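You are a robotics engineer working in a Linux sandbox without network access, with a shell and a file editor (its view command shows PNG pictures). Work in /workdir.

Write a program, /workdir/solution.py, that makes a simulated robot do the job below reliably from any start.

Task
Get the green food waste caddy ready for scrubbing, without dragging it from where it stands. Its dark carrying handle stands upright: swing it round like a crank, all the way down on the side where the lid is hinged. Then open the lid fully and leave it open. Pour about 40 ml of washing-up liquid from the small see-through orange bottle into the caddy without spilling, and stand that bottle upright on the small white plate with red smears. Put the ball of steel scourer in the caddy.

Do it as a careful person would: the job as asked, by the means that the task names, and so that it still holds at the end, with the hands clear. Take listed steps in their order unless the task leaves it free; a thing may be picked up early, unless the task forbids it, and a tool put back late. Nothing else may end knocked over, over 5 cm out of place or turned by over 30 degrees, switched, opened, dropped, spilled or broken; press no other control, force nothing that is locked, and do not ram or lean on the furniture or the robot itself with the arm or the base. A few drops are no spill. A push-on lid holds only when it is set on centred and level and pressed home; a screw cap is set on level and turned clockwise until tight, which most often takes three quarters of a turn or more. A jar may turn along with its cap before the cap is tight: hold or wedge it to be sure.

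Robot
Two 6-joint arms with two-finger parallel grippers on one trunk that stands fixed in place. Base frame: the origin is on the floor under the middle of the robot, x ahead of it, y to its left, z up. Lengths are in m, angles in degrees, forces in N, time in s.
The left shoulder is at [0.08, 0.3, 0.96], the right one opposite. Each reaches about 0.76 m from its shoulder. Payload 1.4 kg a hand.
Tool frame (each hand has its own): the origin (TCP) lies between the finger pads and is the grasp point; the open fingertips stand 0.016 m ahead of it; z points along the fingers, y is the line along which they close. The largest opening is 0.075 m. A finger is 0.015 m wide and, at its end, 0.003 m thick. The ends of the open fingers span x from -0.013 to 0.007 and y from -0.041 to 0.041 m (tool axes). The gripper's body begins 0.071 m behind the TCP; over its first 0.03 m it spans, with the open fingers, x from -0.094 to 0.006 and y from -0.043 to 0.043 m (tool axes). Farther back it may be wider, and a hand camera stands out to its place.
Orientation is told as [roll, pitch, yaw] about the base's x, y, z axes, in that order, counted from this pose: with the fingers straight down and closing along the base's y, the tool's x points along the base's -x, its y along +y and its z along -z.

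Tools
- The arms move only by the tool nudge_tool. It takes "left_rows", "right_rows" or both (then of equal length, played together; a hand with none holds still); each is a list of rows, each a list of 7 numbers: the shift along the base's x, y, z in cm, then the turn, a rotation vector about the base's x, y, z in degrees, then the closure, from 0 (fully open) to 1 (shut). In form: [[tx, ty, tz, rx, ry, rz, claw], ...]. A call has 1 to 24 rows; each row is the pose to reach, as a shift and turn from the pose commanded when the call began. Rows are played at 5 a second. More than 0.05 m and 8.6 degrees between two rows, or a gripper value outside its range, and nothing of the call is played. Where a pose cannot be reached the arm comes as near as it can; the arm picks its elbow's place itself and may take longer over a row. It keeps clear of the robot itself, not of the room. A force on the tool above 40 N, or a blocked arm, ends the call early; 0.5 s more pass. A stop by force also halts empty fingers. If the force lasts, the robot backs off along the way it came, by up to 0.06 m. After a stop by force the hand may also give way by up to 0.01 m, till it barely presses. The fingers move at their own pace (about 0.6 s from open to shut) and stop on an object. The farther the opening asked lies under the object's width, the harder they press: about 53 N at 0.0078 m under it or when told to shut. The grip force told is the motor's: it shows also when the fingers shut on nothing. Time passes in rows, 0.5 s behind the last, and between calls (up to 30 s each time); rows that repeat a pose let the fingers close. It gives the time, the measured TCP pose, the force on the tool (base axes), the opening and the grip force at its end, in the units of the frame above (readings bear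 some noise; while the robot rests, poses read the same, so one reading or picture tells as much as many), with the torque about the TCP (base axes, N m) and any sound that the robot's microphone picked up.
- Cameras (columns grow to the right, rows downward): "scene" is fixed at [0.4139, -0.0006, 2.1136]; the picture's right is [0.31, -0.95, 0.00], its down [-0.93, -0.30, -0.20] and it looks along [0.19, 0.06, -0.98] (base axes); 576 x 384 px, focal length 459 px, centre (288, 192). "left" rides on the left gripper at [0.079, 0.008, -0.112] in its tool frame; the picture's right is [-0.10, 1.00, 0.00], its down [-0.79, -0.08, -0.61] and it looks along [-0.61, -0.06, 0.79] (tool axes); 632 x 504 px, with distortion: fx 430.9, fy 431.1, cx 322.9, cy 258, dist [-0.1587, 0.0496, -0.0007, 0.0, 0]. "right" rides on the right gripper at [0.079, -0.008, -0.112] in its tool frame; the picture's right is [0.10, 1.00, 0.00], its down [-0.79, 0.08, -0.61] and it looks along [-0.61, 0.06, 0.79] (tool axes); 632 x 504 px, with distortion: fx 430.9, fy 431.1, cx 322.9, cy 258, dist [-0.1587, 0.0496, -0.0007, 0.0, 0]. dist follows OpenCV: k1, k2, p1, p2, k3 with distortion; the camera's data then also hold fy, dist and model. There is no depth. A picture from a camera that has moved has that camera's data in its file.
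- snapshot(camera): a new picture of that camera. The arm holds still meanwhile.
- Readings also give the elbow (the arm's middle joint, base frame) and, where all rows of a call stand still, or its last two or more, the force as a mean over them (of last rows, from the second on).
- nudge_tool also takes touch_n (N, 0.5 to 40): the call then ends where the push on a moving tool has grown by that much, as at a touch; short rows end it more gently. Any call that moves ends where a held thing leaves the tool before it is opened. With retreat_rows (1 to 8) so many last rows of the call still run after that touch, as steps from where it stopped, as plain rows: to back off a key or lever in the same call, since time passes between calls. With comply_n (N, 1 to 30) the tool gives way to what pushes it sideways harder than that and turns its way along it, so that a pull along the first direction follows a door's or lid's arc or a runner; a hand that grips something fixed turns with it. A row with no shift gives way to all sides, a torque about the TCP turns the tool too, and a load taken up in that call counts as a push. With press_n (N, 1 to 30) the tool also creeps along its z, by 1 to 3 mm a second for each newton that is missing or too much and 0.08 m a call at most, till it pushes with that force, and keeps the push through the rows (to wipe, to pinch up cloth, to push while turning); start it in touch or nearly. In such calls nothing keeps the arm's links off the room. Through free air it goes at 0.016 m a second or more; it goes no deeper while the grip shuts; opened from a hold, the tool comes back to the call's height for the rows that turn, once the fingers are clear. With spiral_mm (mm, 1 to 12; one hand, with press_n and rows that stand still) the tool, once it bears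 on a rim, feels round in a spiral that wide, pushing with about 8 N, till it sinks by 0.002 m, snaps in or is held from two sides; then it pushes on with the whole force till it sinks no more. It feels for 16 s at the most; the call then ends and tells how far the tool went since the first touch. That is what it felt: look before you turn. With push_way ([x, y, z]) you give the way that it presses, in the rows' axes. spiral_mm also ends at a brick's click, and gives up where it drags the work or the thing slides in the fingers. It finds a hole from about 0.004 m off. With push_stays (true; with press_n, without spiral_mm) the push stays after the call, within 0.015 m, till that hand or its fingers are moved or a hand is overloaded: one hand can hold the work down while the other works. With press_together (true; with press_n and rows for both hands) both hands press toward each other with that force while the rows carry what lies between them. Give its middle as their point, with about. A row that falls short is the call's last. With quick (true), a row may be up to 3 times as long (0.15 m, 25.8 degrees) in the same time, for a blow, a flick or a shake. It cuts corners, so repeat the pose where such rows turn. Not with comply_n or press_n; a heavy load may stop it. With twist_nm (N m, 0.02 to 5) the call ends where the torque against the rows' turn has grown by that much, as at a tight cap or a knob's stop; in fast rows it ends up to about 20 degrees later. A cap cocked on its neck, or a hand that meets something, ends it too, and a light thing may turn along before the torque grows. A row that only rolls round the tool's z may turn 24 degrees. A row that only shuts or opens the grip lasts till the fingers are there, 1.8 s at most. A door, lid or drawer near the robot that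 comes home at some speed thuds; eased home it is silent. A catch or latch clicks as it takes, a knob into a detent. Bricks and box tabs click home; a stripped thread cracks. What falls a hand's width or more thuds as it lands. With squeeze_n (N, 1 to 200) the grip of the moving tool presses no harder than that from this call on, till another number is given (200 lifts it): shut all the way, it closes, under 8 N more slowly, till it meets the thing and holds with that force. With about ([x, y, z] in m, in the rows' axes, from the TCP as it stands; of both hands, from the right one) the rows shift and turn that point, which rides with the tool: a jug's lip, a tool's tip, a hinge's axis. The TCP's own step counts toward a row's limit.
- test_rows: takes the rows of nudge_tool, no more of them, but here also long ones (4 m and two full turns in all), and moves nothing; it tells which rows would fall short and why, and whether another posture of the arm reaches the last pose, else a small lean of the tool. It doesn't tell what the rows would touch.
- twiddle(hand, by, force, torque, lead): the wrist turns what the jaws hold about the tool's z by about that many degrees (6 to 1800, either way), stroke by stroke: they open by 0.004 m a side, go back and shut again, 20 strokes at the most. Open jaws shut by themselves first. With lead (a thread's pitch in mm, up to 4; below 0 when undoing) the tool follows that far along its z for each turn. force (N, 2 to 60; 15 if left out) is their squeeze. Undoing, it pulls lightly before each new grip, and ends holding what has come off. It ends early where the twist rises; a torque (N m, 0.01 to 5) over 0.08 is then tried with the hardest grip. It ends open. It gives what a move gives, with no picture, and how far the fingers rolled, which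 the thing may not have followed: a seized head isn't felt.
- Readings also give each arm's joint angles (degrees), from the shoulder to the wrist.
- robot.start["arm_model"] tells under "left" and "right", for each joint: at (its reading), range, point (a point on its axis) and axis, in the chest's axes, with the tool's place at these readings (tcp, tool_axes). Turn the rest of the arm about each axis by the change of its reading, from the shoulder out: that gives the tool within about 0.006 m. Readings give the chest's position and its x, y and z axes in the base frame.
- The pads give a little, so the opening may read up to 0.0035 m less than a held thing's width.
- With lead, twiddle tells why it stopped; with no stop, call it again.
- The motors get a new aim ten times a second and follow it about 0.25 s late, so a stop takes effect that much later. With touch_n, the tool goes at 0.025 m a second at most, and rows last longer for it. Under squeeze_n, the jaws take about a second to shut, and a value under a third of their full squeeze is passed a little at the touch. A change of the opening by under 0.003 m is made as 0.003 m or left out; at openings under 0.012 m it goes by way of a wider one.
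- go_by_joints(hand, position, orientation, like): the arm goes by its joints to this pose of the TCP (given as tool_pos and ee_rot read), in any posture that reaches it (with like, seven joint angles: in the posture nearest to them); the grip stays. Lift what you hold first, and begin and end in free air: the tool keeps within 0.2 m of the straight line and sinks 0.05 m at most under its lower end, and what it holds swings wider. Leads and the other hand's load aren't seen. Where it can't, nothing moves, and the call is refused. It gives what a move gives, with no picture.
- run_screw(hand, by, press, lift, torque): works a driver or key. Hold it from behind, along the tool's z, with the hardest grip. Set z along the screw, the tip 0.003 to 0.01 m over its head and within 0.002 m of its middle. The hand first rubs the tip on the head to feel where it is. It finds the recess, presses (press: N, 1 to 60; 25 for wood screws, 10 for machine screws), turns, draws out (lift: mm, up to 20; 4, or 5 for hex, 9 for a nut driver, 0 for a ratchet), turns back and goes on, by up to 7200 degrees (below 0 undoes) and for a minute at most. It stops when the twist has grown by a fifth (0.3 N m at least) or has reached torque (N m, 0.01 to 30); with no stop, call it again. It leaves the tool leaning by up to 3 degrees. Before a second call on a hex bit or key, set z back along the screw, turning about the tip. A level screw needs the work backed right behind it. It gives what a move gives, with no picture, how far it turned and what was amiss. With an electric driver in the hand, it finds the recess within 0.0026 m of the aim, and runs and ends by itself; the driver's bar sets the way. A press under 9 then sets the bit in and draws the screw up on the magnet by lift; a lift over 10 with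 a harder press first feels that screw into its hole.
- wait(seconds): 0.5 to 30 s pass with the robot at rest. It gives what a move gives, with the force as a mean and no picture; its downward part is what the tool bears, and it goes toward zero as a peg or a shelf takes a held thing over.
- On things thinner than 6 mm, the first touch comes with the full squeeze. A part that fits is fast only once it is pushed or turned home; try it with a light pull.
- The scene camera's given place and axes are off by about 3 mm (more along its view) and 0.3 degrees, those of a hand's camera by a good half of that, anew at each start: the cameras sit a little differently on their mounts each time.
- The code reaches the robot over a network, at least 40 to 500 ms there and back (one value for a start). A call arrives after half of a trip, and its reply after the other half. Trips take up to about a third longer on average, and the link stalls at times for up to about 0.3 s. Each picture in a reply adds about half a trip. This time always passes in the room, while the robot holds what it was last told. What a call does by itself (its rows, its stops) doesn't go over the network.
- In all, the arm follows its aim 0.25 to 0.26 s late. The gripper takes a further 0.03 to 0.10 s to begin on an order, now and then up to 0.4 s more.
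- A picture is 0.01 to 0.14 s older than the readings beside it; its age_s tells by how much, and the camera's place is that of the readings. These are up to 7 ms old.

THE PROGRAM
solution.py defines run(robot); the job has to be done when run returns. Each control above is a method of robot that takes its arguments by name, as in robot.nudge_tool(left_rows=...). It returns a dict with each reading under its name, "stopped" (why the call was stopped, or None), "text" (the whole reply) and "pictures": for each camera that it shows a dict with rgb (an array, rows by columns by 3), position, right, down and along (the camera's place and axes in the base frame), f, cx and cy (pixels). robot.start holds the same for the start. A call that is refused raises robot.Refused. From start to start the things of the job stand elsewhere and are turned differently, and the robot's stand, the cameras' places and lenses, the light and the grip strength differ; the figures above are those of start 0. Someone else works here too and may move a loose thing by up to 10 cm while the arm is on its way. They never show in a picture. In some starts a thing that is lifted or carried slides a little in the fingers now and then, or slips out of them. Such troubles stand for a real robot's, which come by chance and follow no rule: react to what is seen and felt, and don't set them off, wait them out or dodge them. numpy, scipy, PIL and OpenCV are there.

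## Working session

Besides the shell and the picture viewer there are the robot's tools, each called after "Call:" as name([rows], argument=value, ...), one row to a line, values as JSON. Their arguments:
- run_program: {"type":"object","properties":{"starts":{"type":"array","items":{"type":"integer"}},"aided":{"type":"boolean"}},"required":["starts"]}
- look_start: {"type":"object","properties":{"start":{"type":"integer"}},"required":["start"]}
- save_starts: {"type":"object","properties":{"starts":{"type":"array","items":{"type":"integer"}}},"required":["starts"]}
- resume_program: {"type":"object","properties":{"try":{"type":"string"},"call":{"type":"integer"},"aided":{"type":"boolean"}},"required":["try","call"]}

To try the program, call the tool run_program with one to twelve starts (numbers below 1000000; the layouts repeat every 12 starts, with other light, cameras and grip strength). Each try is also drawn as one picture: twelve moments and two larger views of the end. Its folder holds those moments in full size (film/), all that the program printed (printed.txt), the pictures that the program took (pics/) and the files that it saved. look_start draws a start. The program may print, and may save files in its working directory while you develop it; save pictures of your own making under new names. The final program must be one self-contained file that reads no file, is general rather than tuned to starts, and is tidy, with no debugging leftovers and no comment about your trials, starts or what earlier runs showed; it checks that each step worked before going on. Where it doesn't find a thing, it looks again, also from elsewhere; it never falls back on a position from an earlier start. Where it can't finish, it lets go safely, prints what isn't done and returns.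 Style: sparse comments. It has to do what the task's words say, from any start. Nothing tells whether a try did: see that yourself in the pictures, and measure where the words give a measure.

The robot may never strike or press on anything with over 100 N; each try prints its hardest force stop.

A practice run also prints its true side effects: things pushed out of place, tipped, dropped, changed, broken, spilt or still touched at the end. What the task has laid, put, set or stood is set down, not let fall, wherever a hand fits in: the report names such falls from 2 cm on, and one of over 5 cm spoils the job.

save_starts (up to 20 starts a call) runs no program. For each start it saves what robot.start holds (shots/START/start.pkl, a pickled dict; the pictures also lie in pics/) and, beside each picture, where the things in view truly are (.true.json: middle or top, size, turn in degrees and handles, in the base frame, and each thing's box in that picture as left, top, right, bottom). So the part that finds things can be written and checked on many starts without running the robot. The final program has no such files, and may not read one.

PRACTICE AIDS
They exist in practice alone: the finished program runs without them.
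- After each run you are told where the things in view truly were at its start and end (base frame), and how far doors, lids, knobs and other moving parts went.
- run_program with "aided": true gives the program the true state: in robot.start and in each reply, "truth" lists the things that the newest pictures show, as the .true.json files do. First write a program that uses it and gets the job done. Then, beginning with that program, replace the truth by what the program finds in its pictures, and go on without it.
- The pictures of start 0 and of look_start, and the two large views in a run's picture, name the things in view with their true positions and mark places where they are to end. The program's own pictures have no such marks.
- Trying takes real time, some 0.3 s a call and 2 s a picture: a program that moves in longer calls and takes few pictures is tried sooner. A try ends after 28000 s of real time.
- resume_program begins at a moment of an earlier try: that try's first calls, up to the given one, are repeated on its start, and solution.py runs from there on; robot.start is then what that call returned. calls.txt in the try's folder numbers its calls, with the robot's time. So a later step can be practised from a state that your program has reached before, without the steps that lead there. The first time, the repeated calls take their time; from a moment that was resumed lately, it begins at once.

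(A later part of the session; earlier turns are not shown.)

```bash
cd /workdir && cat src/b_vis.py
```

```text
# ---------------------------------------------------------------- pictures and edges

GREEN, DARK, CLEAR, LIQUID, SURFACE, FLOOR, COLLAR = range(7)
COARSE, FINE, DISTANT = (24, 24, 16, 16, 10, 6, 6, 4, 3, 2, 1.5), (10, 6, 4, 3, 2, 1.5), (4, 3, 2, 1.5, 1, 1)


class View:
    """A white-balanced picture with its camera; `covers` are convex things right before the lens, `solids` farther ones."""

    def __init__(self, pic):
        img = cv2.GaussianBlur(np.asarray(pic["rgb"], np.float32), (0, 0), 0.8)
        px = img[::4, ::4].reshape(-1, 3)
        grey = px[(np.ptp(px, axis=1) < 0.25 * px.max(1)) & (px.max(1) > 40) & (px.max(1) < 245)]
        self.img = img / np.median(grey / grey.mean(1, keepdims=True), axis=0) if len(grey) > 200 else img
        u, _, v = np.linalg.svd(np.array([pic["right"], pic["down"], pic["along"]], float).T)
        self.at, self.R, self.f = np.array(pic["position"], float), u @ v, float(pic["f"])
        self.K = np.array([[self.f, 0, pic["cx"] - 0.5], [0, pic.get("fy", self.f), pic["cy"] - 0.5], [0, 0, 1.0]])
        self.dist = np.array(pic.get("dist", np.zeros(5)), float)
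        self.size = np.array(img.shape[1::-1])
        self.covers, self.solids, self.step = [], [], 2.0

    def flat(self, P):
        c = (P - self.at) @ self.R
        return self.f * c[..., :2] / np.maximum(c[..., 2:], 0.01)

    def pixels(self, P):
        n = self.flat(P) / self.f
        r2 = np.minimum((n * n).sum(-1, keepdims=True), 1.5)
        k1, k2, p1, p2, k3 = self.dist
        m = n * (1 + r2 * (k1 + r2 * (k2 + r2 * k3))) + 2 * n * (n @ [p2, p1])[..., None] + r2 * [p2, p1]
        return m * self.K[[0, 1], [0, 1]] + self.K[:2, 2]

    def shows(self, P):
        px, flat = self.pixels(P), self.flat(P)
        free = (px > 3).all(-1) & (px < self.size - 4).all(-1) & ((P - self.at) @ self.R[:, 2] > 0.03)
        for cover in self.covers:
            free &= outside(flat, self.flat(cover)) > 4
        for solid in self.solids:
            free &= in_front(P, self.at, solid)
        return free

    def sample(self, px, img):
        flat = np.resize(np.asarray(px, np.float32), (px.size // 2048 + 1, 1024, 2))
        values = cv2.remap(img, flat, None, cv2.INTER_LINEAR, borderMode=cv2.BORDER_REPLICATE)
        return values.reshape((-1,) + img.shape[2:])[:px.size // 2].reshape(px.shape[:-1] + img.shape[2:])


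def greenness(col):
    return (col[..., 1] - 0.5 * (col[..., 0] + col[..., 2])) / (col[..., 1] + 15)


def tint(col):
    return np.log((col[..., 0] + 8) / (col[..., 2] + 8))


def hull(points):
    return cv2.convexHull(points.astype(np.float32), returnPoints=False)[:, 0]


def outside(points, shape):
    """How far 2D points lie outside the convex hull of `shape`."""
    h = shape[hull(shape)]
    n = unit((np.roll(h, -1, 0) - h)[:, ::-1] * [1, -1])
    return (points @ n.T - (h * n).sum(1)).max(-1)


def in_front(P, eye, solid):
    """Whether the lines of sight to points miss a convex solid."""
    faces = ConvexHull(solid).equations
    a, b = faces[:, :3] @ eye + faces[:, 3], P @ faces[:, :3].T + faces[:, 3]
    t = a / np.where(np.abs(a - b) > 1e-9, a - b, 1e-9)
    return np.where(a > b, t, 0).max(1) > np.minimum(np.where(a < b, t, 1).min(1), 1)


def outline(view, parts):
    """Points on the visible outlines of convex parts, each as two corners, a fraction between them and a kind of edge."""
    flats = [view.flat(corners) for _, corners in parts]
    found, first = [], 0
    for (kind, corners), flat in zip(parts, flats):
        h = hull(flat)
        h = np.r_[h, h[0]]
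        s = np.r_[0, np.cumsum(np.linalg.norm(np.diff(flat[h], axis=0), axis=1) + 1e-9)]
        at = np.arange(view.step / 2, min(s[-1], 4000), view.step)
        k = np.searchsorted(s, at) - 1
        rows = np.c_[h[k] + first, h[k + 1] + first, (at - s[k]) / np.diff(s)[k], np.full(len(k), kind)]
        P = corners[h[k]] + rows[:, 2:3] * (corners[h[k + 1]] - corners[h[k]])
        keep = view.shows(P)
        if kind >= SURFACE:
            keep &= outside(view.flat(P), flats[int(kind == COLLAR)]) < -6
        for (other, solid), shadow in zip(parts, flats):
            over = keep & (solid is not corners and kind < LIQUID) & (outside(view.flat(P), shadow) < 0.3)
            if over.any() and (kind, other) == (DARK, GREEN):
                over[over] = ~in_front(P[over], view.at, solid)
            keep &= ~over
        found.append(rows[keep])
        first += len(corners)
    i, j, t, kind = np.vstack(found).T
    return i.astype(int), j.astype(int), t[:, None], kind.astype(int)


def find_edges(view, px, n, kind, sigma):
    """Along each outward normal, the offset of the likeliest edge of its kind, and a weight."""
    ds = max(0.5, sigma / 6)
    s = np.arange(-24, 25) * ds
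    line = px[:, None] + s[:, None] * n[:, None]
    col = np.mean([view.sample(line + k * n[:, None, ::-1] * [1, -1], view.img) for k in (-1.2, 0, 1.2)], 0)
    a, b, s = col[:, 3:-7], col[:, 7:-3], s[5:-5]
    inner, outer = (col[:, :-10] + col[:, 1:-9]) / 2, (col[:, 10:] + col[:, 9:-1]) / 2
    gi, go, lighter = greenness(inner), greenness(outer), (b - a).sum(-1) / (b.sum(-1) + 30)
    if sigma > 4:
        rise = np.clip((np.clip(greenness(b), 0, 0.16) - np.clip(greenness(a), 0, 0.16)) / 0.1, -1, 1)
        green = np.maximum(-rise, 0) * (go < 0.1)
        dark = np.maximum(np.clip(lighter / 0.3, 0, 1) ** 2, rise)
        clear = (np.clip(tint(a), -0.1, 0.2) - np.clip(tint(b), -0.1, 0.2)) / 0.14
        fall = np.clip(tint(a), 0, 1) - np.clip(tint(b), 0, 1)
    else:
        step = np.linalg.norm(col[:, 6:-4] - col[:, 4:-6], axis=-1) / (col[:, 5:-5].sum(-1) / 3 + 40)
        green = step * np.clip((gi - go) / 0.03, 0, 1) * np.clip(gi / 0.04, 0, 1) * np.clip((0.16 - go) / 0.06, 0, 1) / 0.12
        dark = step * np.where(go - gi > 0.06, 1 / 0.12, (outer.sum(-1) > inner.sum(-1)) / 0.2)
        clear = step * np.clip((np.maximum.accumulate(tint(inner), 1) - tint(outer)) / 0.06, 0, 1) / 0.06
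        fall = 2.5 * (np.exp(-tint(b)) - np.exp(-tint(a)))
    dark *= (np.abs(gi) < 0.12) * (inner.mean(-1) < 130)
    clear *= np.clip((0.17 - tint(outer)) / 0.06, 0, 1) * (tint(inner) < 0.6) * (lighter > 0)
    liquid = fall / 0.5 * (tint(inner) > 0.3)
    surface = np.minimum(lighter / 0.07, 1.2) * (tint(outer) > 0.6) * (lighter < 0.25)
    floor = np.minimum(np.log((b[..., 0] + 8) * (a[..., 1] + 8) / (b[..., 1] + 8) / (a[..., 0] + 8)) / 0.045, 1.2) * (tint(outer) > 0.6)
    collar = np.minimum((tint(a) - tint(b)) / 0.06, 1.2) * (tint(inner) < 0.6)
    strength = np.maximum(np.choose(kind[:, None], [green, dark, clear, liquid, surface, floor, collar]), 0)
    k = (strength * np.exp(-0.5 * (s / (1.5 * sigma)) ** 2))[:, 1:-1].argmax(1) + 1
    peak = strength * (np.abs(s - s[k][:, None]) <= 2.1 * ds)
    peak = np.maximum(peak - 0.5 * peak.max(1, keepdims=True), 0)
    return (peak * s).sum(1) / (peak.sum(1) + 1e-9), np.minimum(strength[np.arange(len(k)), k], 1) ** 2


class Fit:
    """A shape laid onto the edges in a picture.

    The unknowns are its shift, its turn (degrees) about `pivot` and the shape's `own` numbers; `spread` is how well
    they were known, as deviations or as a covariance.
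    """

    def __init__(self, view, shape, pose, spread, sigmas, own=(), pivot=0.0, points=outline):
        self.start, self.pivot, self.shape = pose, pivot, shape
        x = x0 = np.r_[np.zeros(6), own]
        self.doubt = np.diag(np.square(spread) + 1e-14) if np.ndim(spread) == 1 else spread
        prior, free = np.linalg.inv(self.doubt), np.diag(self.doubt) > 1e-12
        self.support, self.evidence, self.hits, self.kind = 0.0, 0.0, np.zeros(0), np.zeros(0)
        for sigma in sigmas:
            i, j, t, kind = points(view, self.parts(x))
            if len(i) < 12:
                break

            def seen(x, ahead=0.0):
                corners = np.vstack([c for _, c in self.parts(x)])
                return view.pixels(corners[i] + (t + ahead) * (corners[j] - corners[i]))

            px = seen(x)
            n = unit((seen(x, 0.01) - px)[:, ::-1] * [1, -1])
            off, weight = find_edges(view, px, n, kind, sigma)
            J = np.stack([((seen(x + 1e-4 * d) - px) * n).sum(1) / 1e-4 if f else 0 * off for d, f in zip(np.eye(len(x)), free)], 1)
            d = 0 * x
            for width in (1.5, 1.5, 0.5, 0.5, 0.5, 0.5):
                w = weight / (1 + ((off - J @ d) / (sigma * width)) ** 2) ** 2 / (1.5 * sigma) ** 2
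                self.doubt = np.linalg.inv(J.T @ (J * w[:, None]) + prior)
                d = self.doubt @ (J.T @ (w * off) - prior @ (x - x0))
            x = x + d
            self.hits, self.kind, self.px = weight * np.exp(-0.5 * ((off - J @ d) / sigma) ** 2), kind, px + n * (J @ d)[:, None]
            self.support, self.evidence = self.hits.mean(), (self.hits - 0.35).sum()
        self.x, self.own, self.surprise = x, x[6:], np.sqrt((x - x0) @ prior @ (x - x0))
        self.p, self.R = self.pose(x)

    def pose(self, x):
        turn = spin(x[3:6])
        return self.pivot + x[:3] + turn @ (self.start[0] - self.pivot), turn @ self.start[1]

    def parts(self, x):
        p, R = self.pose(x)
        return [(kind, p + corners @ R.T) for kind, corners in self.shape(*x[6:])]


def best(fits):
    return max(fits, key=lambda fit: fit.evidence)


# ---------------------------------------------------------------- shapes

HINGE = np.array([0.0, 0.071, 0.159])
PIVOT = np.array([0.0, 0.0, 0.13])
HANDLE_DOWN, LID_OPEN = 94.0, 108.0
LENS = np.array([0.079, 0.008, -0.112])
BORE, SHOULDER, THROAT, LIP = 0.0323, 0.088, 0.119, 0.139
ROUND = heading(np.arange(0, 360, 9.0))
HEIGHTS = np.arange(0.0015, LIP, 0.00025)
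RADII = BORE - (BORE - 0.01) * np.clip((HEIGHTS - SHOULDER) / (THROAT - SHOULDER), 0, 1) ** 1.84


def swing(deg):
    """The turn of the handle or the lid toward the hinge side, in the caddy's axes."""
    return spin(vec(-np.asarray(deg, float), 0, 0))


def ring(a, b, r, z):
    q = [a - r, b - r, z] + r * heading(np.linspace(0, 90, 9))
    return np.vstack([q, q * [-1, 1, 1], q * [-1, -1, 1], q * [1, -1, 1]])


def box(lo, hi):
    return np.stack(np.meshgrid(*zip(lo, hi)), -1).reshape(-1, 3)


BODY = [np.vstack([ring(0.0632, 0.0503, 0.0343, 0), ring(0.0652, 0.0523, 0.0363, 0.003), ring(0.0762, 0.0635, 0.0368, 0.148)]),
        np.vstack([ring(0.0819, 0.0695, 0.0402, z) for z in (0.148, 0.158)])]
LID = [np.vstack([ring(0.0833 - e, 0.0704 - e, 0.0401 - e, z) for e, z in ((0.0017, 0.1595), (0, 0.162), (0, 0.1648), (0.001, 0.1688), (0.0034, 0.1708))]),
       np.vstack([box([-0.0341, -0.077, 0.162], [0.0341, -0.06, 0.165]), box([-0.0321, -0.075, 0.16], [0.0321, -0.06, 0.167])])]
BENDS = [(0.0939, -0.004, 0), (0.0939, 0.0881, 0), (0.0894, 0.0991, 45), (0.0784, 0.1036, 90)]
SECTIONS = [[[x - 0.0046 * k * np.cos(np.radians(a)), 0.0068 * y, z - 0.0046 * k * np.sin(np.radians(a))]
             for k, y in ((0, 0.5), (0, -0.5), (1, 0.5), (1, -0.5), (0.5, 1), (0.5, -1))]
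            for x, z, a in BENDS + [(-x, z, 180 - a) for x, z, a in BENDS[::-1]]]
FINGER_EDGE = np.array([(-43.8, 1.33, -30), (-14.6, -0.13, 5), (-5.15, 0.08, 15.9), (6.5, 0.08, 15.9), (6.5, 1.8, 15.9),
                        (6.5, 7.05, -12.65), (6.5, 15.1, -32)]) / 1000
FINGER = np.array([[7, 0, 16], [-5, 0, 16], [7, 3, 16], [-5, 3, 16], [7, 0, -60], [7, 30, -55], [7, 30, -70], [-70, 0, -55], [-70, 30, -60]]) / 1000


def caddy_shape(handle, lid):
    to_handle, to_lid = swing(handle), swing(lid)
    return ([(GREEN, part) for part in BODY + [HINGE + (part - HINGE) @ to_lid.T for part in LID]]
            + [(DARK, PIVOT + np.vstack(pair) @ to_handle.T) for pair in zip(SECTIONS, SECTIONS[1:])])


def upward(a, b):
    """The true vertical in the bottle's axes, from its slopes (degrees) along their x and y."""
    return unit([np.tan(np.radians(a)), np.tan(np.radians(b)), 1])


def rings(profile):
    return np.vstack([ROUND * r + z * UP for r, z in profile])


SHELL = [rings([(0.0337, 0.006), (0.0336, 0.088), (0.0322, 0.095), (0.0289, 0.102), (0.0238, 0.109), (0.0168, 0.116), (0.012, 0.12)]),
         rings([(0.0132, 0.119), (0.0123, 0.135), (0.0112, LIP)])]


def bottle_shape(level, a=0.0, b=0.0, shaken=False):
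    """The liquid under a surface that cuts the axis at `level`, that surface, and the clear shell."""
    up, radii = upward(a, b), RADII - 0.003 * shaken
    z = np.array([np.interp(level, np.maximum.accumulate(HEIGHTS + radii * slope), HEIGHTS) for slope in ROUND @ up / up[2]])
    walls = [ROUND * np.interp(h, HEIGHTS, radii)[:, None] + vec(0, 0, h) for h in (z, np.minimum(z, 0.102), np.minimum(z, SHOULDER), np.minimum(z, 0.005))]
    foot = rings([(radii[0] - 0.0015, 0.0015 + 0.0015 * shaken)])
    return [(LIQUID, np.vstack(walls + [foot])), (CLEAR, SHELL[0]), (CLEAR, SHELL[1]), (SURFACE, walls[0]),
            (FLOOR, rings([(0.031, 0.0012)])), (COLLAR, rings([(0.0143, 0.1207)]))]


def bottle_seen(view, foot, axes=np.eye(3)):
    """The bottle's shape for a picture: shaken liquid looks red instead of orange, and narrower."""
    P = foot + rings([(0.012, 0.025), (0.012, 0.05)]) @ axes.T
    r, g, _ = np.median(view.sample(view.pixels(P), view.img), 0)
    return lambda *own: bottle_shape(*own, shaken=r > 2.4 * g)


def volume(level, up):
    """Millilitres under that surface."""
    c = np.clip((level - HEIGHTS) * up[2] / (np.hypot(up[0], up[1]) + 1e-6) / RADII, -1, 1)
    return float((RADII ** 2 * (np.pi - np.arccos(c) + c * np.sqrt(1 - c * c))).sum() * 250)


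BRIM = np.array([(volume(LIP - 0.01 * np.tan(np.radians(t)), upward(t, 0)), t) for t in np.arange(89.5, 30, -0.5)]).T


def brim_tilt(ml):
    """The tilt at which so much liquid stands at the lip."""
    return np.interp(ml, *BRIM)


def outflow(ml, course):
    """Millilitres that run out over the lip, as over a weir, in a course of (tilt, seconds)."""
    left = ml
    for tilt, seconds in course:
        for _ in range(20):
            left = left - seconds / 20 * 0.33 * np.maximum(tilt - brim_tilt(left), 0) ** 2
    return ml - left


def hand_view(pic, hand, gap, mount, true_pose):
    """The picture of a hand's camera, with the pose that the tool read when it was taken and the one it is thought to have had."""
    view, s = View(pic), SIDE[hand]
    u, _, v = np.linalg.svd(np.array([[-0.0995 * s, 0.995, 0.0], [-0.7866, -0.0787 * s, -0.6125], [-0.6094, -0.0609 * s, 0.7905]]).T)
    R = view.R @ (u @ v).T
    view.read = view.at - R @ (LENS * [1, s, 1]), R
    p, R = view.tool = true_pose(*view.read)
    view.at, view.R, view.step = p + R @ (LENS * [1, s, 1] + mount), R @ u @ v, 5.0
    finger = FINGER + [0, gap / 2, 0]
    view.covers = [p + part @ R.T for part in (finger, finger * [1, -1, 1], box([-0.094, -0.07, -0.09], [0.007, 0.07, -0.0625]))]
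    return view


def mount_of(view, gap):
    """How far a hand's camera sits off its place, from where it shows the fingers."""
    edge = FINGER_EDGE + [0, gap / 2, 0]
    i, t = np.array([(k, (m + 0.7) / (n + 0.4)) for k, n in enumerate((24, 8, 8, 0, 24, 12)) for m in range(n)]).T
    i = i.astype(int)
    points = np.r_[i, i + 8], np.r_[i + 1, i + 7], np.r_[t, 1 - t][:, None], np.full(2 * len(i), DARK)
    fit = Fit(view, lambda: [(DARK, edge), (DARK, edge * [1, -1, 1])], view.tool, [0.002] * 3 + [0.17] * 3, (16,) + FINE,
              pivot=view.at, points=lambda *_: points)
    return -fit.x[:3] @ view.tool[1] * (fit.support > 0.3)


# ---------------------------------------------------------------- finding things

def spot(view, z, score, near=None, within=0.12):
    """The place on a level of the work area that scores best, and its score."""
    lo, hi = ([0.3, -0.55], [0.95, 0.55]) if near is None else (near[:2] - within, near[:2] + within)
    for step in (0.006, 0.002):
        P = vec(*np.meshgrid(np.arange(lo[0], hi[0], step), np.arange(lo[1], hi[1], step)), z).reshape(-1, 3)
        P = P[view.shows(P)]
        if not len(P):
            return None, 0.0
        scores = score(P[:, None])
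        at = P[np.argmax(scores)]
        lo, hi = at[:2] - 0.024, at[:2] + 0.025
    return np.average(P, 0, np.maximum(scores - scores.max() + 0.12, 0)), scores.max()


def blob(view, feature, z, inner, outer, *where):
    """The best place for a round patch that is all `feature`, with little of it round about."""
    def score(P):
        ahead = unit(P - view.at)
        side = unit(np.cross(view.R[:, 1], ahead))
        circle = ROUND[::2, :1] * side + ROUND[::2, 1:2] * np.cross(ahead, side)
        middle, edge, around = (view.sample(view.pixels(P + r * circle), feature.astype(np.float32)) for r in (inner / 2, inner, outer))
        return (middle.mean(1) + edge.mean(1)) / 2 - 0.5 * edge.std(1) - around.mean(1)

    return spot(view, z, score, *where)


def find_bottle(view, *where):
    r, g, b = np.moveaxis(view.img, 2, 0)
    orange, red = np.log((np.minimum(r, g) + 8) / (b + 8)), 1.6 * (np.log((r + 8) / (np.maximum(g, b) + 8)) - 0.45)
    at, score = blob(view, np.clip(np.maximum(orange, red), 0, 0.9), TOP + 0.04, 0.026, 0.06, *where)
    if score > 0.28:
        fit = Fit(view, bottle_seen(view, at - 0.04 * UP), (at - 0.04 * UP, np.eye(3)), [0.01, 0.01, 0, 0, 0, 0, 0.015], DISTANT, own=[0.075])
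        return fit.p


def held_bottle(view, hold):
    """The fit of the bottle in the hand. It may have slid or pivoted between the fingers, but only clear signs count for that."""
    p, R = view.tool
    pose = p + R @ hold.foot, R @ hold.axes
    shape = bottle_seen(view, *pose)

    def laid(foot, axes, level, slide=0.0, pivot=0.0, known=False):
        turn = spin(pivot * R[:, 1])
        axes = turn @ axes
        ways = np.array([np.cross(R[:, 1], axes[:, 2]), R[:, 1], axes[:, 2]])
        spreads = ([0.0005, 0.001, 0.003], [1, 0.7, 0.1]) if known else ([0.003, 0.001, 0.004], [1, 4, 0.1])
        doubt = block_diag(*(ways.T @ np.diag(np.square(d)) @ ways for d in spreads), np.diag([0.02, 4, 4]) ** 2)
        own = [level + slide, *np.degrees(np.arctan(axes[2, :2] / axes[2, 2]))]
        return Fit(view, shape, (p + turn @ (foot - p) - slide * axes[:, 2], axes), doubt, COARSE, own, p)

    fit = best(laid(*pose, level, known=hold.gauged) for level in (0.025, 0.04, 0.055, 0.07, 0.085))
    for margin in (8 if hold.gauged else 2, 2, 2):
        moved = best(laid(fit.p, fit.R, fit.own[0], slide, pivot) for slide in (-0.006, 0, 0.007, 0.015) for pivot in (-8, 0, 8))
        if moved.evidence <= fit.evidence + margin:
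            break
        fit = moved
    return fit


def find_scourer(view, *where):
    grey = np.log(view.img.mean(2) + 20).astype(np.float32)
    speckle = np.sqrt(np.maximum(cv2.cornerMinEigenVal(grey, 5), 0))
    speckle = cv2.GaussianBlur(np.clip(speckle / 0.13, 0, 1), (0, 0), 0.002 * view.f / (view.at[2] - TOP))
    at, score = blob(view, speckle, TOP + 0.012, 0.017, 0.046, *where)
    if score > (0.42 if view.covers else 0.56):
        return at - 0.012 * UP


def find_plate(view, *where):
    r, g, b = np.moveaxis(view.img, 2, 0)
    light, smear = np.log(b + 20).astype(np.float32), np.clip((r - np.maximum(g, b)) / (r + 20) / 0.1, 0, 1).astype(np.float32)

    def score(P):
        rim, beyond = (view.sample(view.pixels(P + radius * ROUND), light) for radius in (0.093, 0.106))
        inside = view.sample(view.pixels(P + np.linspace(0.015, 0.07, len(ROUND))[::-1, None] * ROUND[np.arange(len(ROUND)) * 11 % len(ROUND)]), smear)
        return (np.clip((rim - beyond) / 0.2, -0.3, 1) * (rim > np.median(light))).mean(1) * np.minimum(0.3 + 7 * inside.mean(1), 1)

    at, score = spot(view, TOP + 0.02, score, *where)
    if score > 0.35:
        return at - 0.02 * UP


def find_canister(view, *where):
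    r, g, b = np.moveaxis(view.img, 2, 0)
    brown = np.clip(np.log((r + 8) / (g + 8)) / 0.4, 0, 1) * (g < 1.55 * b + 4) * (r < 2.2 * g)
    at, score = blob(view, brown, TOP + 0.224, 0.022, 0.045, *where)
    if score > 0.5:
        return at - 0.224 * UP


def green_mask(view, least=0.1):
    r, g, b = np.moveaxis(view.img, 2, 0)
    return ((g - np.maximum(r, b) > least * (g + 20)) & (b - r < 0.3 * g)).astype(np.uint8)


def find_caddy(view, handle, lid):
    """The best fits of the caddy, one for each way that its hinge may face."""
    green = green_mask(view)
    at, score = blob(view, green, TOP + 0.14, 0.05, 0.13)
    if score < 0.3:
        return None
    parts = caddy_shape(handle, lid)
    near = np.linalg.norm(np.argwhere(green)[:, ::-1] - view.pixels(at), axis=1) < 0.2 * view.f / np.linalg.norm(at - view.at)
    middle = np.argwhere(green)[near].mean(0)[::-1]

    def laid(yaw):
        p, R = at - 0.14 * UP, spin(yaw * UP)
        for _ in range(2):
            mask = np.zeros_like(green)
            for kind, corners in parts:
                px = view.pixels(p + corners @ R.T)
                cv2.fillConvexPoly(mask, np.round(8 * px[hull(px)]).astype(np.int32), int(kind == GREEN), shift=3)
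            gain = 2 * int(green[mask > 0].sum()) - int(mask.sum())
            J = (view.pixels(p + 0.1 * UP + 0.01 * np.eye(3)[:2]) - view.pixels(p + 0.1 * UP)).T / 0.01
            p = p + np.r_[np.linalg.solve(J, middle - np.argwhere(mask).mean(0)[::-1]), 0]
        return gain, p, R

    def fit(p, R):
        return Fit(view, lambda: parts, (p, R), [0.01, 0.01, 0, 0, 0, 10], (4,) + DISTANT, pivot=p)

    first = best(fit(p, R) for _, p, R in sorted(map(laid, range(0, 360, 10)), key=lambda guess: -guess[0])[:4])
    return sorted((fit(first.p, first.R @ spin(turn * UP)) for turn in (0, 180)), key=lambda f: -f.evidence)
```

```bash
cd /workdir && cat src/c_world.py src/d_ways.py
```

```text
# ---------------------------------------------------------------- clearance and search

TIERS = {"bottle": [(0.034, 0.103), (0.026, 0.114), (0.013, 0.139)], "plate": [(0.1, 0.02)],
         "scourer": [(0.03, 0.025)], "canister": [(0.04, 0.23)]}
FIN = np.array([[x, t, z] for z, back, thick in ((0.016, -0.005, 0.002), (0.006, -0.014, 0.004), (-0.005, -0.023, 0.006),
                                                 (-0.017, -0.033, 0.009), (-0.031, -0.045, 0.015), (-0.044, -0.068, 0.022),
                                                 (-0.057, -0.092, 0.029))
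                for x, t in ((0.0065, 0.0), (0.0065, thick), (back, 0.0), (back / 2, thick))]
               + [[x, 0.031, -0.07] for x in (0.0065, -0.027, -0.06, -0.094)])
PALM = np.array([[x, y, -0.079, 0.021] for x in (-0.074, -0.044, -0.014) for y in (-0.036, 0, 0.036)]
                + [[-0.044, 0, -0.12, 0.036], [0.012, 0, -0.125, 0.012], [0.048, 0, -0.123, 0.012]])
BOTTLE_BALLS = np.array([[0, 0, z, 0.034] for z in (0.034, 0.062, 0.09)] + [[0, 0, 0.128, 0.015]]
                        + [[*(0.03 * heading(a)[:2]), -0.01, 0.004] for a in range(0, 360, 45)])


def hand_balls(hand, gap):
    """Balls (x, y, z, radius) in the tool frame that stand for the hand."""
    fin = np.c_[FIN + [0, gap / 2, 0], np.zeros(len(FIN))]
    return np.vstack([fin, fin * [1, -1, 1, 1], PALM, [0.083, 0.008 * SIDE[hand], -0.117, 0.017]])


def arm_balls(hand, p, R, balls):
    room, elbow, wrist, joint, motor = reach(hand, p, R)
    links = [motor, joint, (joint + wrist) / 2] + [wrist + t * (elbow - wrist) for t in (0, 0.2, 0.4, 0.6, 0.8, 1)]
    points = np.concatenate([p[..., None, :] + balls[:, :3] @ flip(R), np.stack(links, -2)], -2)
    return room, points.astype(np.float32), np.r_[balls[:, 3], np.full(len(links), 0.042)].astype(np.float32)


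def slab(a, b):
    return np.minimum(np.maximum(a, b), 0) + np.sqrt(np.maximum(a, 0) ** 2 + np.maximum(b, 0) ** 2)


def rounded(x, y, a, b, r):
    return slab(np.abs(x) - (a - r), np.abs(y) - (b - r)) - r


class World:
    """What stands on the counter. The caddy's y axis points to its hinge."""

    def __init__(self):
        self.origin, self.axes = None, None
        self.handle, self.lid = 0.0, 0.0
        self.things = {}
        self.back, self.clutter = 1.0, None
        self.arms = {hand: np.zeros((0, 4)) for hand in SIDE}

    def place(self, local):
        return self.origin + np.asarray(local, float) @ self.axes.T

    def distances(self, P, handle=None, lid=None):
        """Signed distances of points from each thing; handle and lid may give an angle for each step of a path."""
        x, y, z = np.moveaxis(P, -1, 0)
        d = {"counter": z - TOP, "room": np.minimum(0.7 - np.abs(y), slab(np.float32(self.back) - x, z - 1.15))}
        for name, at in self.things.items():
            r = np.sqrt((x - float(at[0])) ** 2 + (y - float(at[1])) ** 2)
            d[name] = np.min([slab(r - radius, z - float(at[2] + height)) for radius, height in TIERS[name]], 0)
        if self.origin is None:
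            return d
        x, y, z = np.moveaxis((P - self.origin.astype(np.float32)) @ self.axes.astype(np.float32), -1, 0)

        def turned(about, deg):
            a = np.radians(deg, dtype=np.float32)[..., None]
            v, w = y - float(about[1]), z - float(about[2])
            return v * np.cos(a) - w * np.sin(a), v * np.sin(a) + w * np.cos(a)

        side = rounded(x, y, 0.0762, 0.0635, 0.037)
        wall = side + 0.075 * np.maximum(0.148 - z, 0)
        d["body"] = np.minimum(slab(np.abs(wall + 0.0015) - 0.0015, z - 0.158), slab(np.abs(side - 0.0015) - 0.0045, np.abs(z - 0.153) - 0.005))
        v, w = turned(HINGE, self.lid if lid is None else lid)
        d["lid"] = np.minimum(slab(rounded(x, v + 0.07, 0.0833, 0.0704, 0.04), np.abs(w - 0.006) - 0.006),
                              slab(rounded(x, v + 0.14, 0.034, 0.008, 0.002), np.abs(w - 0.004) - 0.004))
        v, w = turned(PIVOT, self.handle if handle is None else handle)
        d["handle"] = slab(np.maximum(np.abs(rounded(x, w, 0.0916, 0.1013, 0.013)) - 0.0023, -w - 0.008), np.abs(v) - 0.0068)
        return d

    def lack(self, hand, p, R, balls, near=(), want=0.028, **angles):
        """How far each pose falls short of the room it should have: 0 is ample, 1 the least that will do.

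        `near` gives, for the things that are worked on, the room that the fingertips need from them.
        """
        room, P, radius = arm_balls(hand, p, R, balls)
        lack = (10 - room) / 8
        lack = np.where(lack > 1, 1 + np.log(np.maximum(lack, 1)), lack)
        rows = room.min(-1) > min(0, np.quantile(room.min(-1), 0.8)) - 1e-6
        P, behind = P[rows], np.r_[np.maximum(-0.004 - balls[:, 2], 0), np.ones(len(radius) - len(balls))]
        d = self.distances(P, **angles)
        for i, ball in enumerate(self.arms[OTHER[hand]].astype(np.float32)):
            d[i] = np.sqrt(((P - ball[:3]) ** 2).sum(-1)) - ball[3]
        worst = lack[rows]
        for name in d:
            need = np.minimum(near[name] + 0.2 * behind, 0.02) if name in near else np.full(len(radius), want)
            scale = (1 / (0.6 * np.maximum(need, 0) + 0.003)).astype(np.float32)
            worst = np.maximum(worst, (((need + radius).astype(np.float32) - d[name]) * scale).max(-1))
        lack[~rows] += 3
        lack[rows] = worst
        return np.maximum(lack, 0)


def search(cost, lo, hi, start=None, size=300, rounds=8):
    """Random search that narrows in on the least cost within the bounds."""
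    rng = np.random.default_rng(search.calls)
    search.calls += 1
    lo, hi = np.array(lo, float), np.array(hi, float)
    x = rng.uniform(lo, hi, (4 * size, len(lo)))
    if start is not None:
        x[0] = start
    best, scores = x[:0], np.zeros(0)
    for k in range(rounds + 1):
        best, scores = np.vstack([best, x]), np.r_[scores, cost(x)]
        keep = np.argsort(scores)[:max(4, 24 - 3 * k)]
        best, scores = best[keep], scores[keep]
        step = rng.normal(size=(size, len(lo))) * (hi - lo) * 0.12 * 0.75 ** k * (rng.random((size, len(lo))) < 0.6)
        x = np.clip(best[rng.integers(len(best), size=size)] + step, lo, hi)
    return best[0], scores[0]


search.calls = 0


class Plan:
    """The best of a family of paths; `way` maps parameters to poses, a further lack and a dislike."""

    def __init__(self, world, hand, way, lo, hi, balls, start=None, **room):
        def judge(x):
            p, R, more, dislike = way(x)
            lack = np.maximum(world.lack(hand, p, R, balls, **room), more)
            return lack.max(1), 0.3 * lack.mean(1) + dislike

        def cost(x):
            lack, dislike = judge(x)
            return lack + 2 * np.maximum(lack - 0.7, 0) + dislike

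        self.hand = hand
        self.x, self.cost = search(cost, lo, hi, start)
        self.lack = judge(self.x[None])[0][0]
        self.p, self.R = (a[0] for a in way(self.x[None])[:2])

    def poses(self):
        return list(zip(self.p, self.R))


def cheapest(plans):
    return min(plans, key=lambda plan: plan.cost)


def usable(plan, purpose):
    if plan.lack > 1.2:
        raise Failed("there is no room to " + purpose)
    return plan


# ---------------------------------------------------------------- families of paths

AIM_LO, AIM_HI = [-85, -10, -115], [85, 80, 115]
FORK = 0.05
HOOK_STEPS = [(0.2, -4, 0), (0.17, -3, 0), (0.143, -2.8, 0), (0.1428, 8, 0), (0.138, 9, 1), (0.134, 10, 0), (0.134, 21, 0), (0.134, 32, 0),
              (0.127, 37, 1), (0.123, 43, 0), (0.123, 56, 0), (0.123, 69, 0), (0.123, 84, 0), (0.123, 99, 0), (0.135, 85, 0), (0.17, 72, 0)]
PINCH_STEPS = [(0.05, 0), (0.015, 0), (0, 0), (0, 13), (0, 30), (0, 48), (0, 66), (0, 84), (0, 101), (0.035, 101)]


def blend(x, t):
    """Tool axes along a path, from two or more sets of angles that lie evenly over t = 0 to 1."""
    keys = x.reshape(len(x), -1, 3)
    n = keys.shape[1]
    weights = np.maximum(0, 1 - np.abs(np.clip(t, 0, 1)[:, None] * (n - 1) - np.arange(n)))
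    return aim(weights @ keys), np.abs(np.diff(keys, axis=1)).sum((1, 2)) / 1000


def fork_plan(world, hand, end):
    """Half-open fingers go astride the handle and take it round."""
    turns = np.interp(np.arange(11), [2, 8], [world.handle, end])
    back = np.r_[0.075, 0.04, np.zeros(7), 0.03, 0.065]
    T = world.axes @ swing(turns)
    stations = [-1, -0.75, -0.62, 0.62, 0.75, 1]

    def way(x):
        def spot(s):
            return vec(np.interp(s, stations, [-0.0916, -0.0916, -0.08, 0.08, 0.0916, 0.0916]), 0,
                       np.interp(s, stations, [0.06, 0.09, 0.1013, 0.1013, 0.09, 0.06]))[:, None]

        R, wander = blend(x[:, 1:], (np.arange(11) - 2) / 6)
        along = apply(T, spot(x[:, 0] + 0.05) - spot(x[:, 0] - 0.05))
        p = world.place(PIVOT) + apply(T, spot(x[:, 0])) - R[..., 2] * (back - 0.005)[:, None]
        skew = 90 - np.abs(90 - angle(R[..., 1], T[..., 1]))
        slant = np.abs(90 - angle(R[..., 2], along))
        return p, R, np.maximum((skew - 15) / 22, (slant - 30) / 22), wander

    plan = Plan(world, hand, way, [-1] + 2 * AIM_LO, [1] + 2 * AIM_HI, hand_balls(hand, FORK),
                near={"handle": 0.006, "body": 0.01, "lid": 0.01}, handle=turns)
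    plan.turns = turns
    return plan


def hook_plan(world, hand):
    """The lower fingertip of the open hand goes under the lid's tab, lifts, works farther in and swings the lid over.

    It works in with a sawing stroke along the tab, since the friction of a straight push is enough to tip the caddy.
    """
    radius, lift, saw = np.array(HOOK_STEPS).T
    lid = np.maximum.accumulate(np.maximum(lift, 0))
    spots = HINGE + apply(swing(lift), vec(0, -radius, 0))
    inward = world.axes[:, 1]

    def way(x):
        R, wander = blend(x[:, 1:], (lid - 8) / 91)
        lower = -np.sign(R[:, 0, 2, 1])
        tip = vec(np.where(R[:, 0, :, 0] @ inward > 0, 0.0065, -0.005), lower * OPEN / 2, 0.016)
        p = world.place(spots + vec(x[:, :1] - np.copysign(0.022, x[:, :1]) * saw, 0, 0)) - apply(R, tip[:, None])
        p[:, [0, -1]] -= 0.02 * R[..., 2][:, [0, -1]]
        face = (-lower[:, None] * R[:, 0, :, 1]) @ world.axes
        slope, cant = np.degrees(np.arctan2(face[:, 1], face[:, 2])), np.degrees(np.arcsin(np.abs(face[:, 0])))
        return p, R, np.maximum((np.abs(slope - 20) - 2) / 7, (cant - 6) / 14)[:, None], wander + 3 * np.abs(x[:, 0])

    plan = cheapest(Plan(world, hand, way, [-0.024, -85, -10, lo] + 2 * [-85, -10, min(lo, -30)], [0.024, 85, 40, hi] + 2 * [85, 80, max(hi, 30)],
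                         hand_balls(hand, OPEN), near={"lid": -0.003, "body": 0.0, "handle": 0.012}, lid=lid)
                    for lo, hi in ((-115, -55), (55, 115)))
    plan.tip = (world.place(spots[2] + [plan.x[0], 0, 0]) - plan.p[2]) @ plan.R[2]
    plan.lid = lid
    return plan


def pinch_plan(world, hand, side):
    """The upper corner of the shut fingertips bears on one short side of the lid and goes round with it; the other hand does so on the other."""
    away, lid = np.array(PINCH_STEPS).T
    inward = -side * world.axes[:, 0]

    def way(x):
        R, wander = blend(x[:, 1:], lid / lid[-1])
        toward = inward @ R
        spots = world.place(HINGE + apply(swing(lid), vec(side * (0.0833 + away), -x[:, :1], 0.0035)))
        p = spots - apply(R, [-0.005, 0, 0.016]) - 0.002 * np.abs(toward[..., 1:2]) * inward
        p[:, [0, -1]] -= 0.015 * R[..., 2][:, [0, -1]]
        lean = -np.degrees(np.arcsin(toward[..., 0]))
        upright = np.maximum((np.abs(lean - 10) - 2) / 10, (angle(R[..., 0], -UP) - 15) / 25)
        return p, R, np.maximum((angle(R[..., 2], inward) - 35) / 40, upright), 3 * wander + 10 * np.abs(x[:, 0] - 0.085)

    plan = Plan(world, hand, way, [0.04] + 2 * [-85, -10, -40], [0.095] + 2 * [85, 60, 40], hand_balls(hand, 0),
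                near={"lid": -0.002, "body": -0.001, "handle": 0.008}, lid=lid)
    plan.inward, plan.lid = inward, lid
    return plan


def push_plan(world, hand):
    """Shut fingertips push a lid over that stands part open."""
    radius, lift = np.array([(0.19, world.lid - 25), (0.125, world.lid - 18), (0.125, world.lid), (0.125, world.lid / 2 + 50),
                             (0.125, 100), (0.135, 85), (0.18, 72)]).T
    spots = world.place(HINGE + apply(swing(lift), vec(0, -radius, 0)))

    def way(x):
        R, wander = blend(x[:, 1:], np.linspace(-0.5, 1.5, len(lift)))
        return spots + x[:, :1, None] * world.axes[:, 0] - 0.016 * R[..., 2], R, 0, wander + 3 * np.abs(x[:, 0])

    return Plan(world, hand, way, [-0.05] + 2 * AIM_LO, [0.05] + 2 * AIM_HI, hand_balls(hand, 0),
                near={"lid": -0.004}, lid=np.maximum.accumulate(np.maximum(lift, world.lid)))


class Hold:
    """Where the bottle's foot and axes are in the tool frame."""

    def __init__(self, foot, axes, gauged=False):
        self.foot, self.axes, self.gauged = foot, axes, gauged
        self.lip = foot + LIP * axes[:, 2]
        self.height = -foot @ axes[:, 2]
        self.by_neck = self.height > 0.11

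    def tool(self, foot, axes):
        R = axes @ flip(self.axes)
        return foot - apply(R, self.foot), R

    def balls(self, hand):
        return np.vstack([hand_balls(hand, 0.067), np.c_[self.foot + BOTTLE_BALLS[:, :3] @ self.axes.T, BOTTLE_BALLS[:, 3]]])


USUAL_HOLD = Hold(-0.066 * UP @ aim([0, 20, 0]), aim([0, 20, 0]).T)


def grip_plan(world, hand, by_neck=False):
    """The open hand comes at the bottle from the side, takes it by its body or its neck and lifts it."""
    at = world.things["bottle"]

    def way(x):
        yaw, dip, height, depth, rise = x.T[..., None]
        back, up = np.array([0.1, 0.06, 0.025, 0, 0]), np.array([1, 0.3, 0.05, 0, 0]) * rise + [0, 0, 0, 0, 0.055]
        p = at + vec(0, 0, height + up) - heading(yaw) * (back + depth)[..., None]
        R = aim(vec(yaw + 0 * back, dip, 0))
        return p, R, 0, (np.abs(dip - 20) / 100 + np.abs(height - 0.066) * 10 + np.abs(depth) * 20 + np.abs(yaw) / 400 + rise)[:, 0]

    lo, hi = ([-85, -10, 0.126, -0.004, 0], [85, 25, 0.13, 0.006, 0.06]) if by_neck else ([-85, 10, 0.056, -0.004, 0], [85, 24, 0.084, 0.006, 0.06])
    plan = Plan(world, hand, way, lo, hi, hand_balls(hand, OPEN), near={"bottle": -0.002, "plate": -0.012, "counter": -0.012}, want=0.024)
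    R = plan.R[3]
    plan.hold = Hold((at - plan.p[3]) @ R, R.T @ spin(plan.x[0] * UP))
    return plan


def pour_poses(world, hold, x, tilts, last):
    """The bottle tilts with its lip over the opening; the lip comes lower as the tilt nears `last`."""
    yaw, twist, dx, dy, height, slope = x.T[..., None]
    axes = spin(vec(0, 0, yaw - twist)) @ spin(vec(0, tilts, 0)) @ spin(vec(0, 0, twist))
    lip = world.place(vec(dx, dy, 0.158 + height + slope * np.maximum(last - tilts, 0))) - 0.008 * heading(yaw - twist)
    return hold.tool(lip - 0.139 * axes[..., 2], axes)


def pour_plan(world, hand, hold, first, last):
    def way(x):
        p, R = pour_poses(world, hold, x, np.linspace(first, last + 5, 6), last)
        stream = hold.foot + 0.149 * hold.axes[:, 2] - np.multiply.outer([0.02, 0.04, 0.065], R[:, -1, 2])
        wets = (0.0206 - (stream @ [-0.477, 0, 0.879]).min(0)) / 0.0195
        misses = (rounded(x[:, 2], x[:, 3], 0.073, 0.06, 0.034) + 0.048 + 0.1 * (x[:, 4] - 0.09)) / 0.024
        return p, R, np.maximum(wets, misses)[:, None], 4 * x[:, 4] + 8 * np.hypot(x[:, 2], x[:, 3]) + np.abs(np.abs(x[:, 1]) - 90) / 200

    return cheapest(Plan(world, hand, way, [-110, lo, -0.045, -0.035, 0.03, 0], [110, hi, 0.045, 0.035, 0.16, 0.003], hold.balls(hand), want=0.024)
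                    for lo, hi in ((-160, -20), (20, 160)))


def stand_plan(world, hand, hold, at):
    """The upright bottle comes down on a spot, and the open hand backs off it."""
    def way(x):
        yaw, rise = x.T[..., None]
        back, up = np.array([0, 0, 0.025, 0.055, 0.1]), np.array([0, 0, 0.05, 0.3, 1]) * rise + [0.06, 0, 0, 0, 0]
        p, R = hold.tool(at + vec(0, 0, up) - heading(yaw) * back[:, None], spin(vec(0, 0, yaw + 0 * back)))
        return p, R, 0, np.abs(x[:, 0]) / 400 + x[:, 1]

    return Plan(world, hand, way, [-85, 0], [85, 0.08], hand_balls(hand, OPEN), near={"plate": -0.012, "counter": -0.012}, want=0.024)


def free_spot(world, hand, hold, users, near):
    """A place on the counter, among the things on it, where a hand can stand the bottle and one of the users can take it again."""
    widths = {"scourer": 0.0, "plate": 0.065}
    known = np.array([world.origin, near] + [world.things[name] + [0, s * widths[name], 0] for name in widths if name in world.things for s in (-1, 1)])
    spots = vec(*np.meshgrid(*(np.linspace(lo, hi, 18) for lo, hi in zip(known.min(0)[:2], known.max(0)[:2]))), TOP).reshape(-1, 3)
    spots = np.vstack([spots, [*near[:2], TOP]])
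    room = world.distances(spots[:, None] + np.outer([0.01, 0.06, 0.11, 0.16], UP))
    spots = spots[np.min([d for name, d in room.items() if name != "counter"], (0, 2)) > 0.056]
    yaw, back = np.arange(-80.0, 81, 8)[:, None], np.array([0, 0.05, 0.1])

    def lack(hand, hold):
        p, R = hold.tool(spots[:, None, None] - heading(yaw) * back[:, None] + np.outer(back ** 2, 3 * UP), spin(vec(0, 0, yaw + 0 * back)))
        R = np.broadcast_to(R, p.shape + (3,))
        lacks = world.lack(hand, p.reshape(-1, 3, 3), R.reshape(-1, 3, 3, 3), hand_balls(hand, OPEN), {"plate": -0.012, "counter": -0.012})
        return lacks.max(1).reshape(len(spots), -1).min(1)

    worst = np.maximum(lack(hand, hold), np.min([lack(user, USUAL_HOLD) for user in users], 0)) if users and len(spots) else np.ones(1)
    if worst.min() >= 1:
        raise Failed("there is no free spot for the bottle")
    return spots[np.argmin(worst + np.linalg.norm(spots - near, axis=1))]


def pick_plan(world, hand, at):
    """The open hand comes down on the scourer along its fingers."""
    def way(x):
        R = aim(vec(x[:, :1] + np.zeros(4), x[:, 1:2], 0))
        p = at + 0.008 * UP - (R[..., 2] + x[:, 2, None, None] * -UP) * np.array([0.075, 0.035, 0, 0])[:, None] + vec(0, 0, [0, 0, 0, 0.03])
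        return p, R, 0, np.abs(x[:, 1] - 60) / 100 + np.abs(x[:, 2]) / 5

    return Plan(world, hand, way, [-85, 35, -0.5], [85, 80, 0.5], hand_balls(hand, OPEN), near={"counter": -0.004, "scourer": -0.004}, want=0.024)


def scourer_balls(hand, gap):
    return np.vstack([hand_balls(hand, gap), [0.002, 0, 0.008, 0.031]])


def drop_plan(world, hand):
    """The scourer is taken as deep into the caddy as the hand can go."""
    def way(x):
        R = aim(x[:, None, :3] + np.zeros((3, 1)))
        p = world.place(x[:, None, 3:6]) + np.array([1, 0.5, 0])[:, None] * (0.045 * UP - x[:, 6, None, None] * R[..., 2])
        return p - 0.008 * R[..., 2], R, 0, 10 * (x[:, 5] - 0.12) + 10 * np.hypot(x[:, 3], x[:, 4]) + np.abs(x[:, 2]) / 300

    return Plan(world, hand, way, [-85, 0, -100, -0.025, -0.015, 0.12, 0], [85, 80, 100, 0.025, 0.015, 0.23, 0.06],
                scourer_balls(hand, OPEN), near={"body": 0.016}, want=0.024)


def view_plan(world, hand, target, distance):
    """A pose whose camera has the target in free sight, under the fingertips."""
    def way(x):
        R = aim(vec(x[:, :1], x[:, 1:2], 0))
        ray = aim(vec(x[:, :1], x[:, 1:2] - 37.7 + 16, 0))[..., 2]
        return target - x[:, 2, None, None] * ray - apply(R, LENS), R, 0, (np.abs(x[:, 0] + 40 * SIDE[hand]) + np.abs(x[:, 1] - 58)) / 100 + 3 * x[:, 2]

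    return Plan(world, hand, way, [-85, 30, distance], [85, 75, distance + 0.15], hand_balls(hand, OPEN), want=0.05)


def escape_plan(world, hand, p, R, balls, liked=0.0):
    """A short straight move out of a tight place."""
    def way(x):
        return p + x[:, None] * np.linspace(0.25, 1, 4)[:, None], np.broadcast_to(R, (len(x), 4, 3, 3)), 0, 6 * np.linalg.norm(x - liked, axis=1)

    return Plan(world, hand, way, [-0.07, -0.07, -0.02], [0.07, 0.07, 0.07], balls)


def route(world, hand, start, goal, balls, hold=None):
    """Poses from start to goal, round whatever is in the way; a held bottle tilts no more than at either end."""
    ends = np.array([np.r_[p, angles_of(R)] for p, R in (start, goal)])
    t = np.linspace(0, 1, 25)
    bumps = np.maximum(0, 1 - np.abs(3 * t[:, None] - [1, 2]))

    def poses(x):
        s = ends[0] + t[:, None] * (ends[1] - ends[0]) + bumps @ x.reshape(-1, 2, 6)
        return s[..., :3], aim(s[..., 3:])

    def judge(x):
        p, R = poses(x)
        lack = world.lack(hand, p, R, balls, want=0.036)
        for k, at_end in zip((0, -1), tight):
            lack = lack - at_end * np.maximum(0, 1 - np.linalg.norm(p - p[:, k, None], axis=-1) / 0.08) / 2
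        if hold:
            tilt = angle(R @ hold.axes[:, 2], UP)
            lack = np.maximum(lack, (tilt - max(25, tilt[0, 0], tilt[0, -1])) / 6)
        steps = np.linalg.norm(np.diff(p, axis=1), axis=-1)
        detour = np.abs(x.reshape(-1, 2, 6)[..., 3:]).sum((1, 2))
        lack = np.maximum(lack, 0)
        return lack[:, 1:-1].max(1), 0.3 * lack.mean(1) + steps.sum(1) + detour / 1000

    def cost(x):
        lack, length = judge(x)
        return lack + 2 * np.maximum(lack - 0.7, 0) + length

    x = np.zeros(12)
    tight = world.lack(hand, *poses(x[None]), balls, want=0.036)[0, [0, -1]]
    for scale in (0.4, 1, 1):
        if judge(x[None])[0][0] < (0.3 if scale < 1 else 0.7):
            break
        span = scale * np.array(2 * [0.2, 0.2, 0.2, 50, 35, 50])
        x = search(cost, -span, span, x, size=120)[0]
    if judge(x[None])[0][0] > 1:
        raise Failed("no free way for the %s hand" % hand)
    return list(zip(*(a[0, 1:] for a in poses(x[None]))))
```

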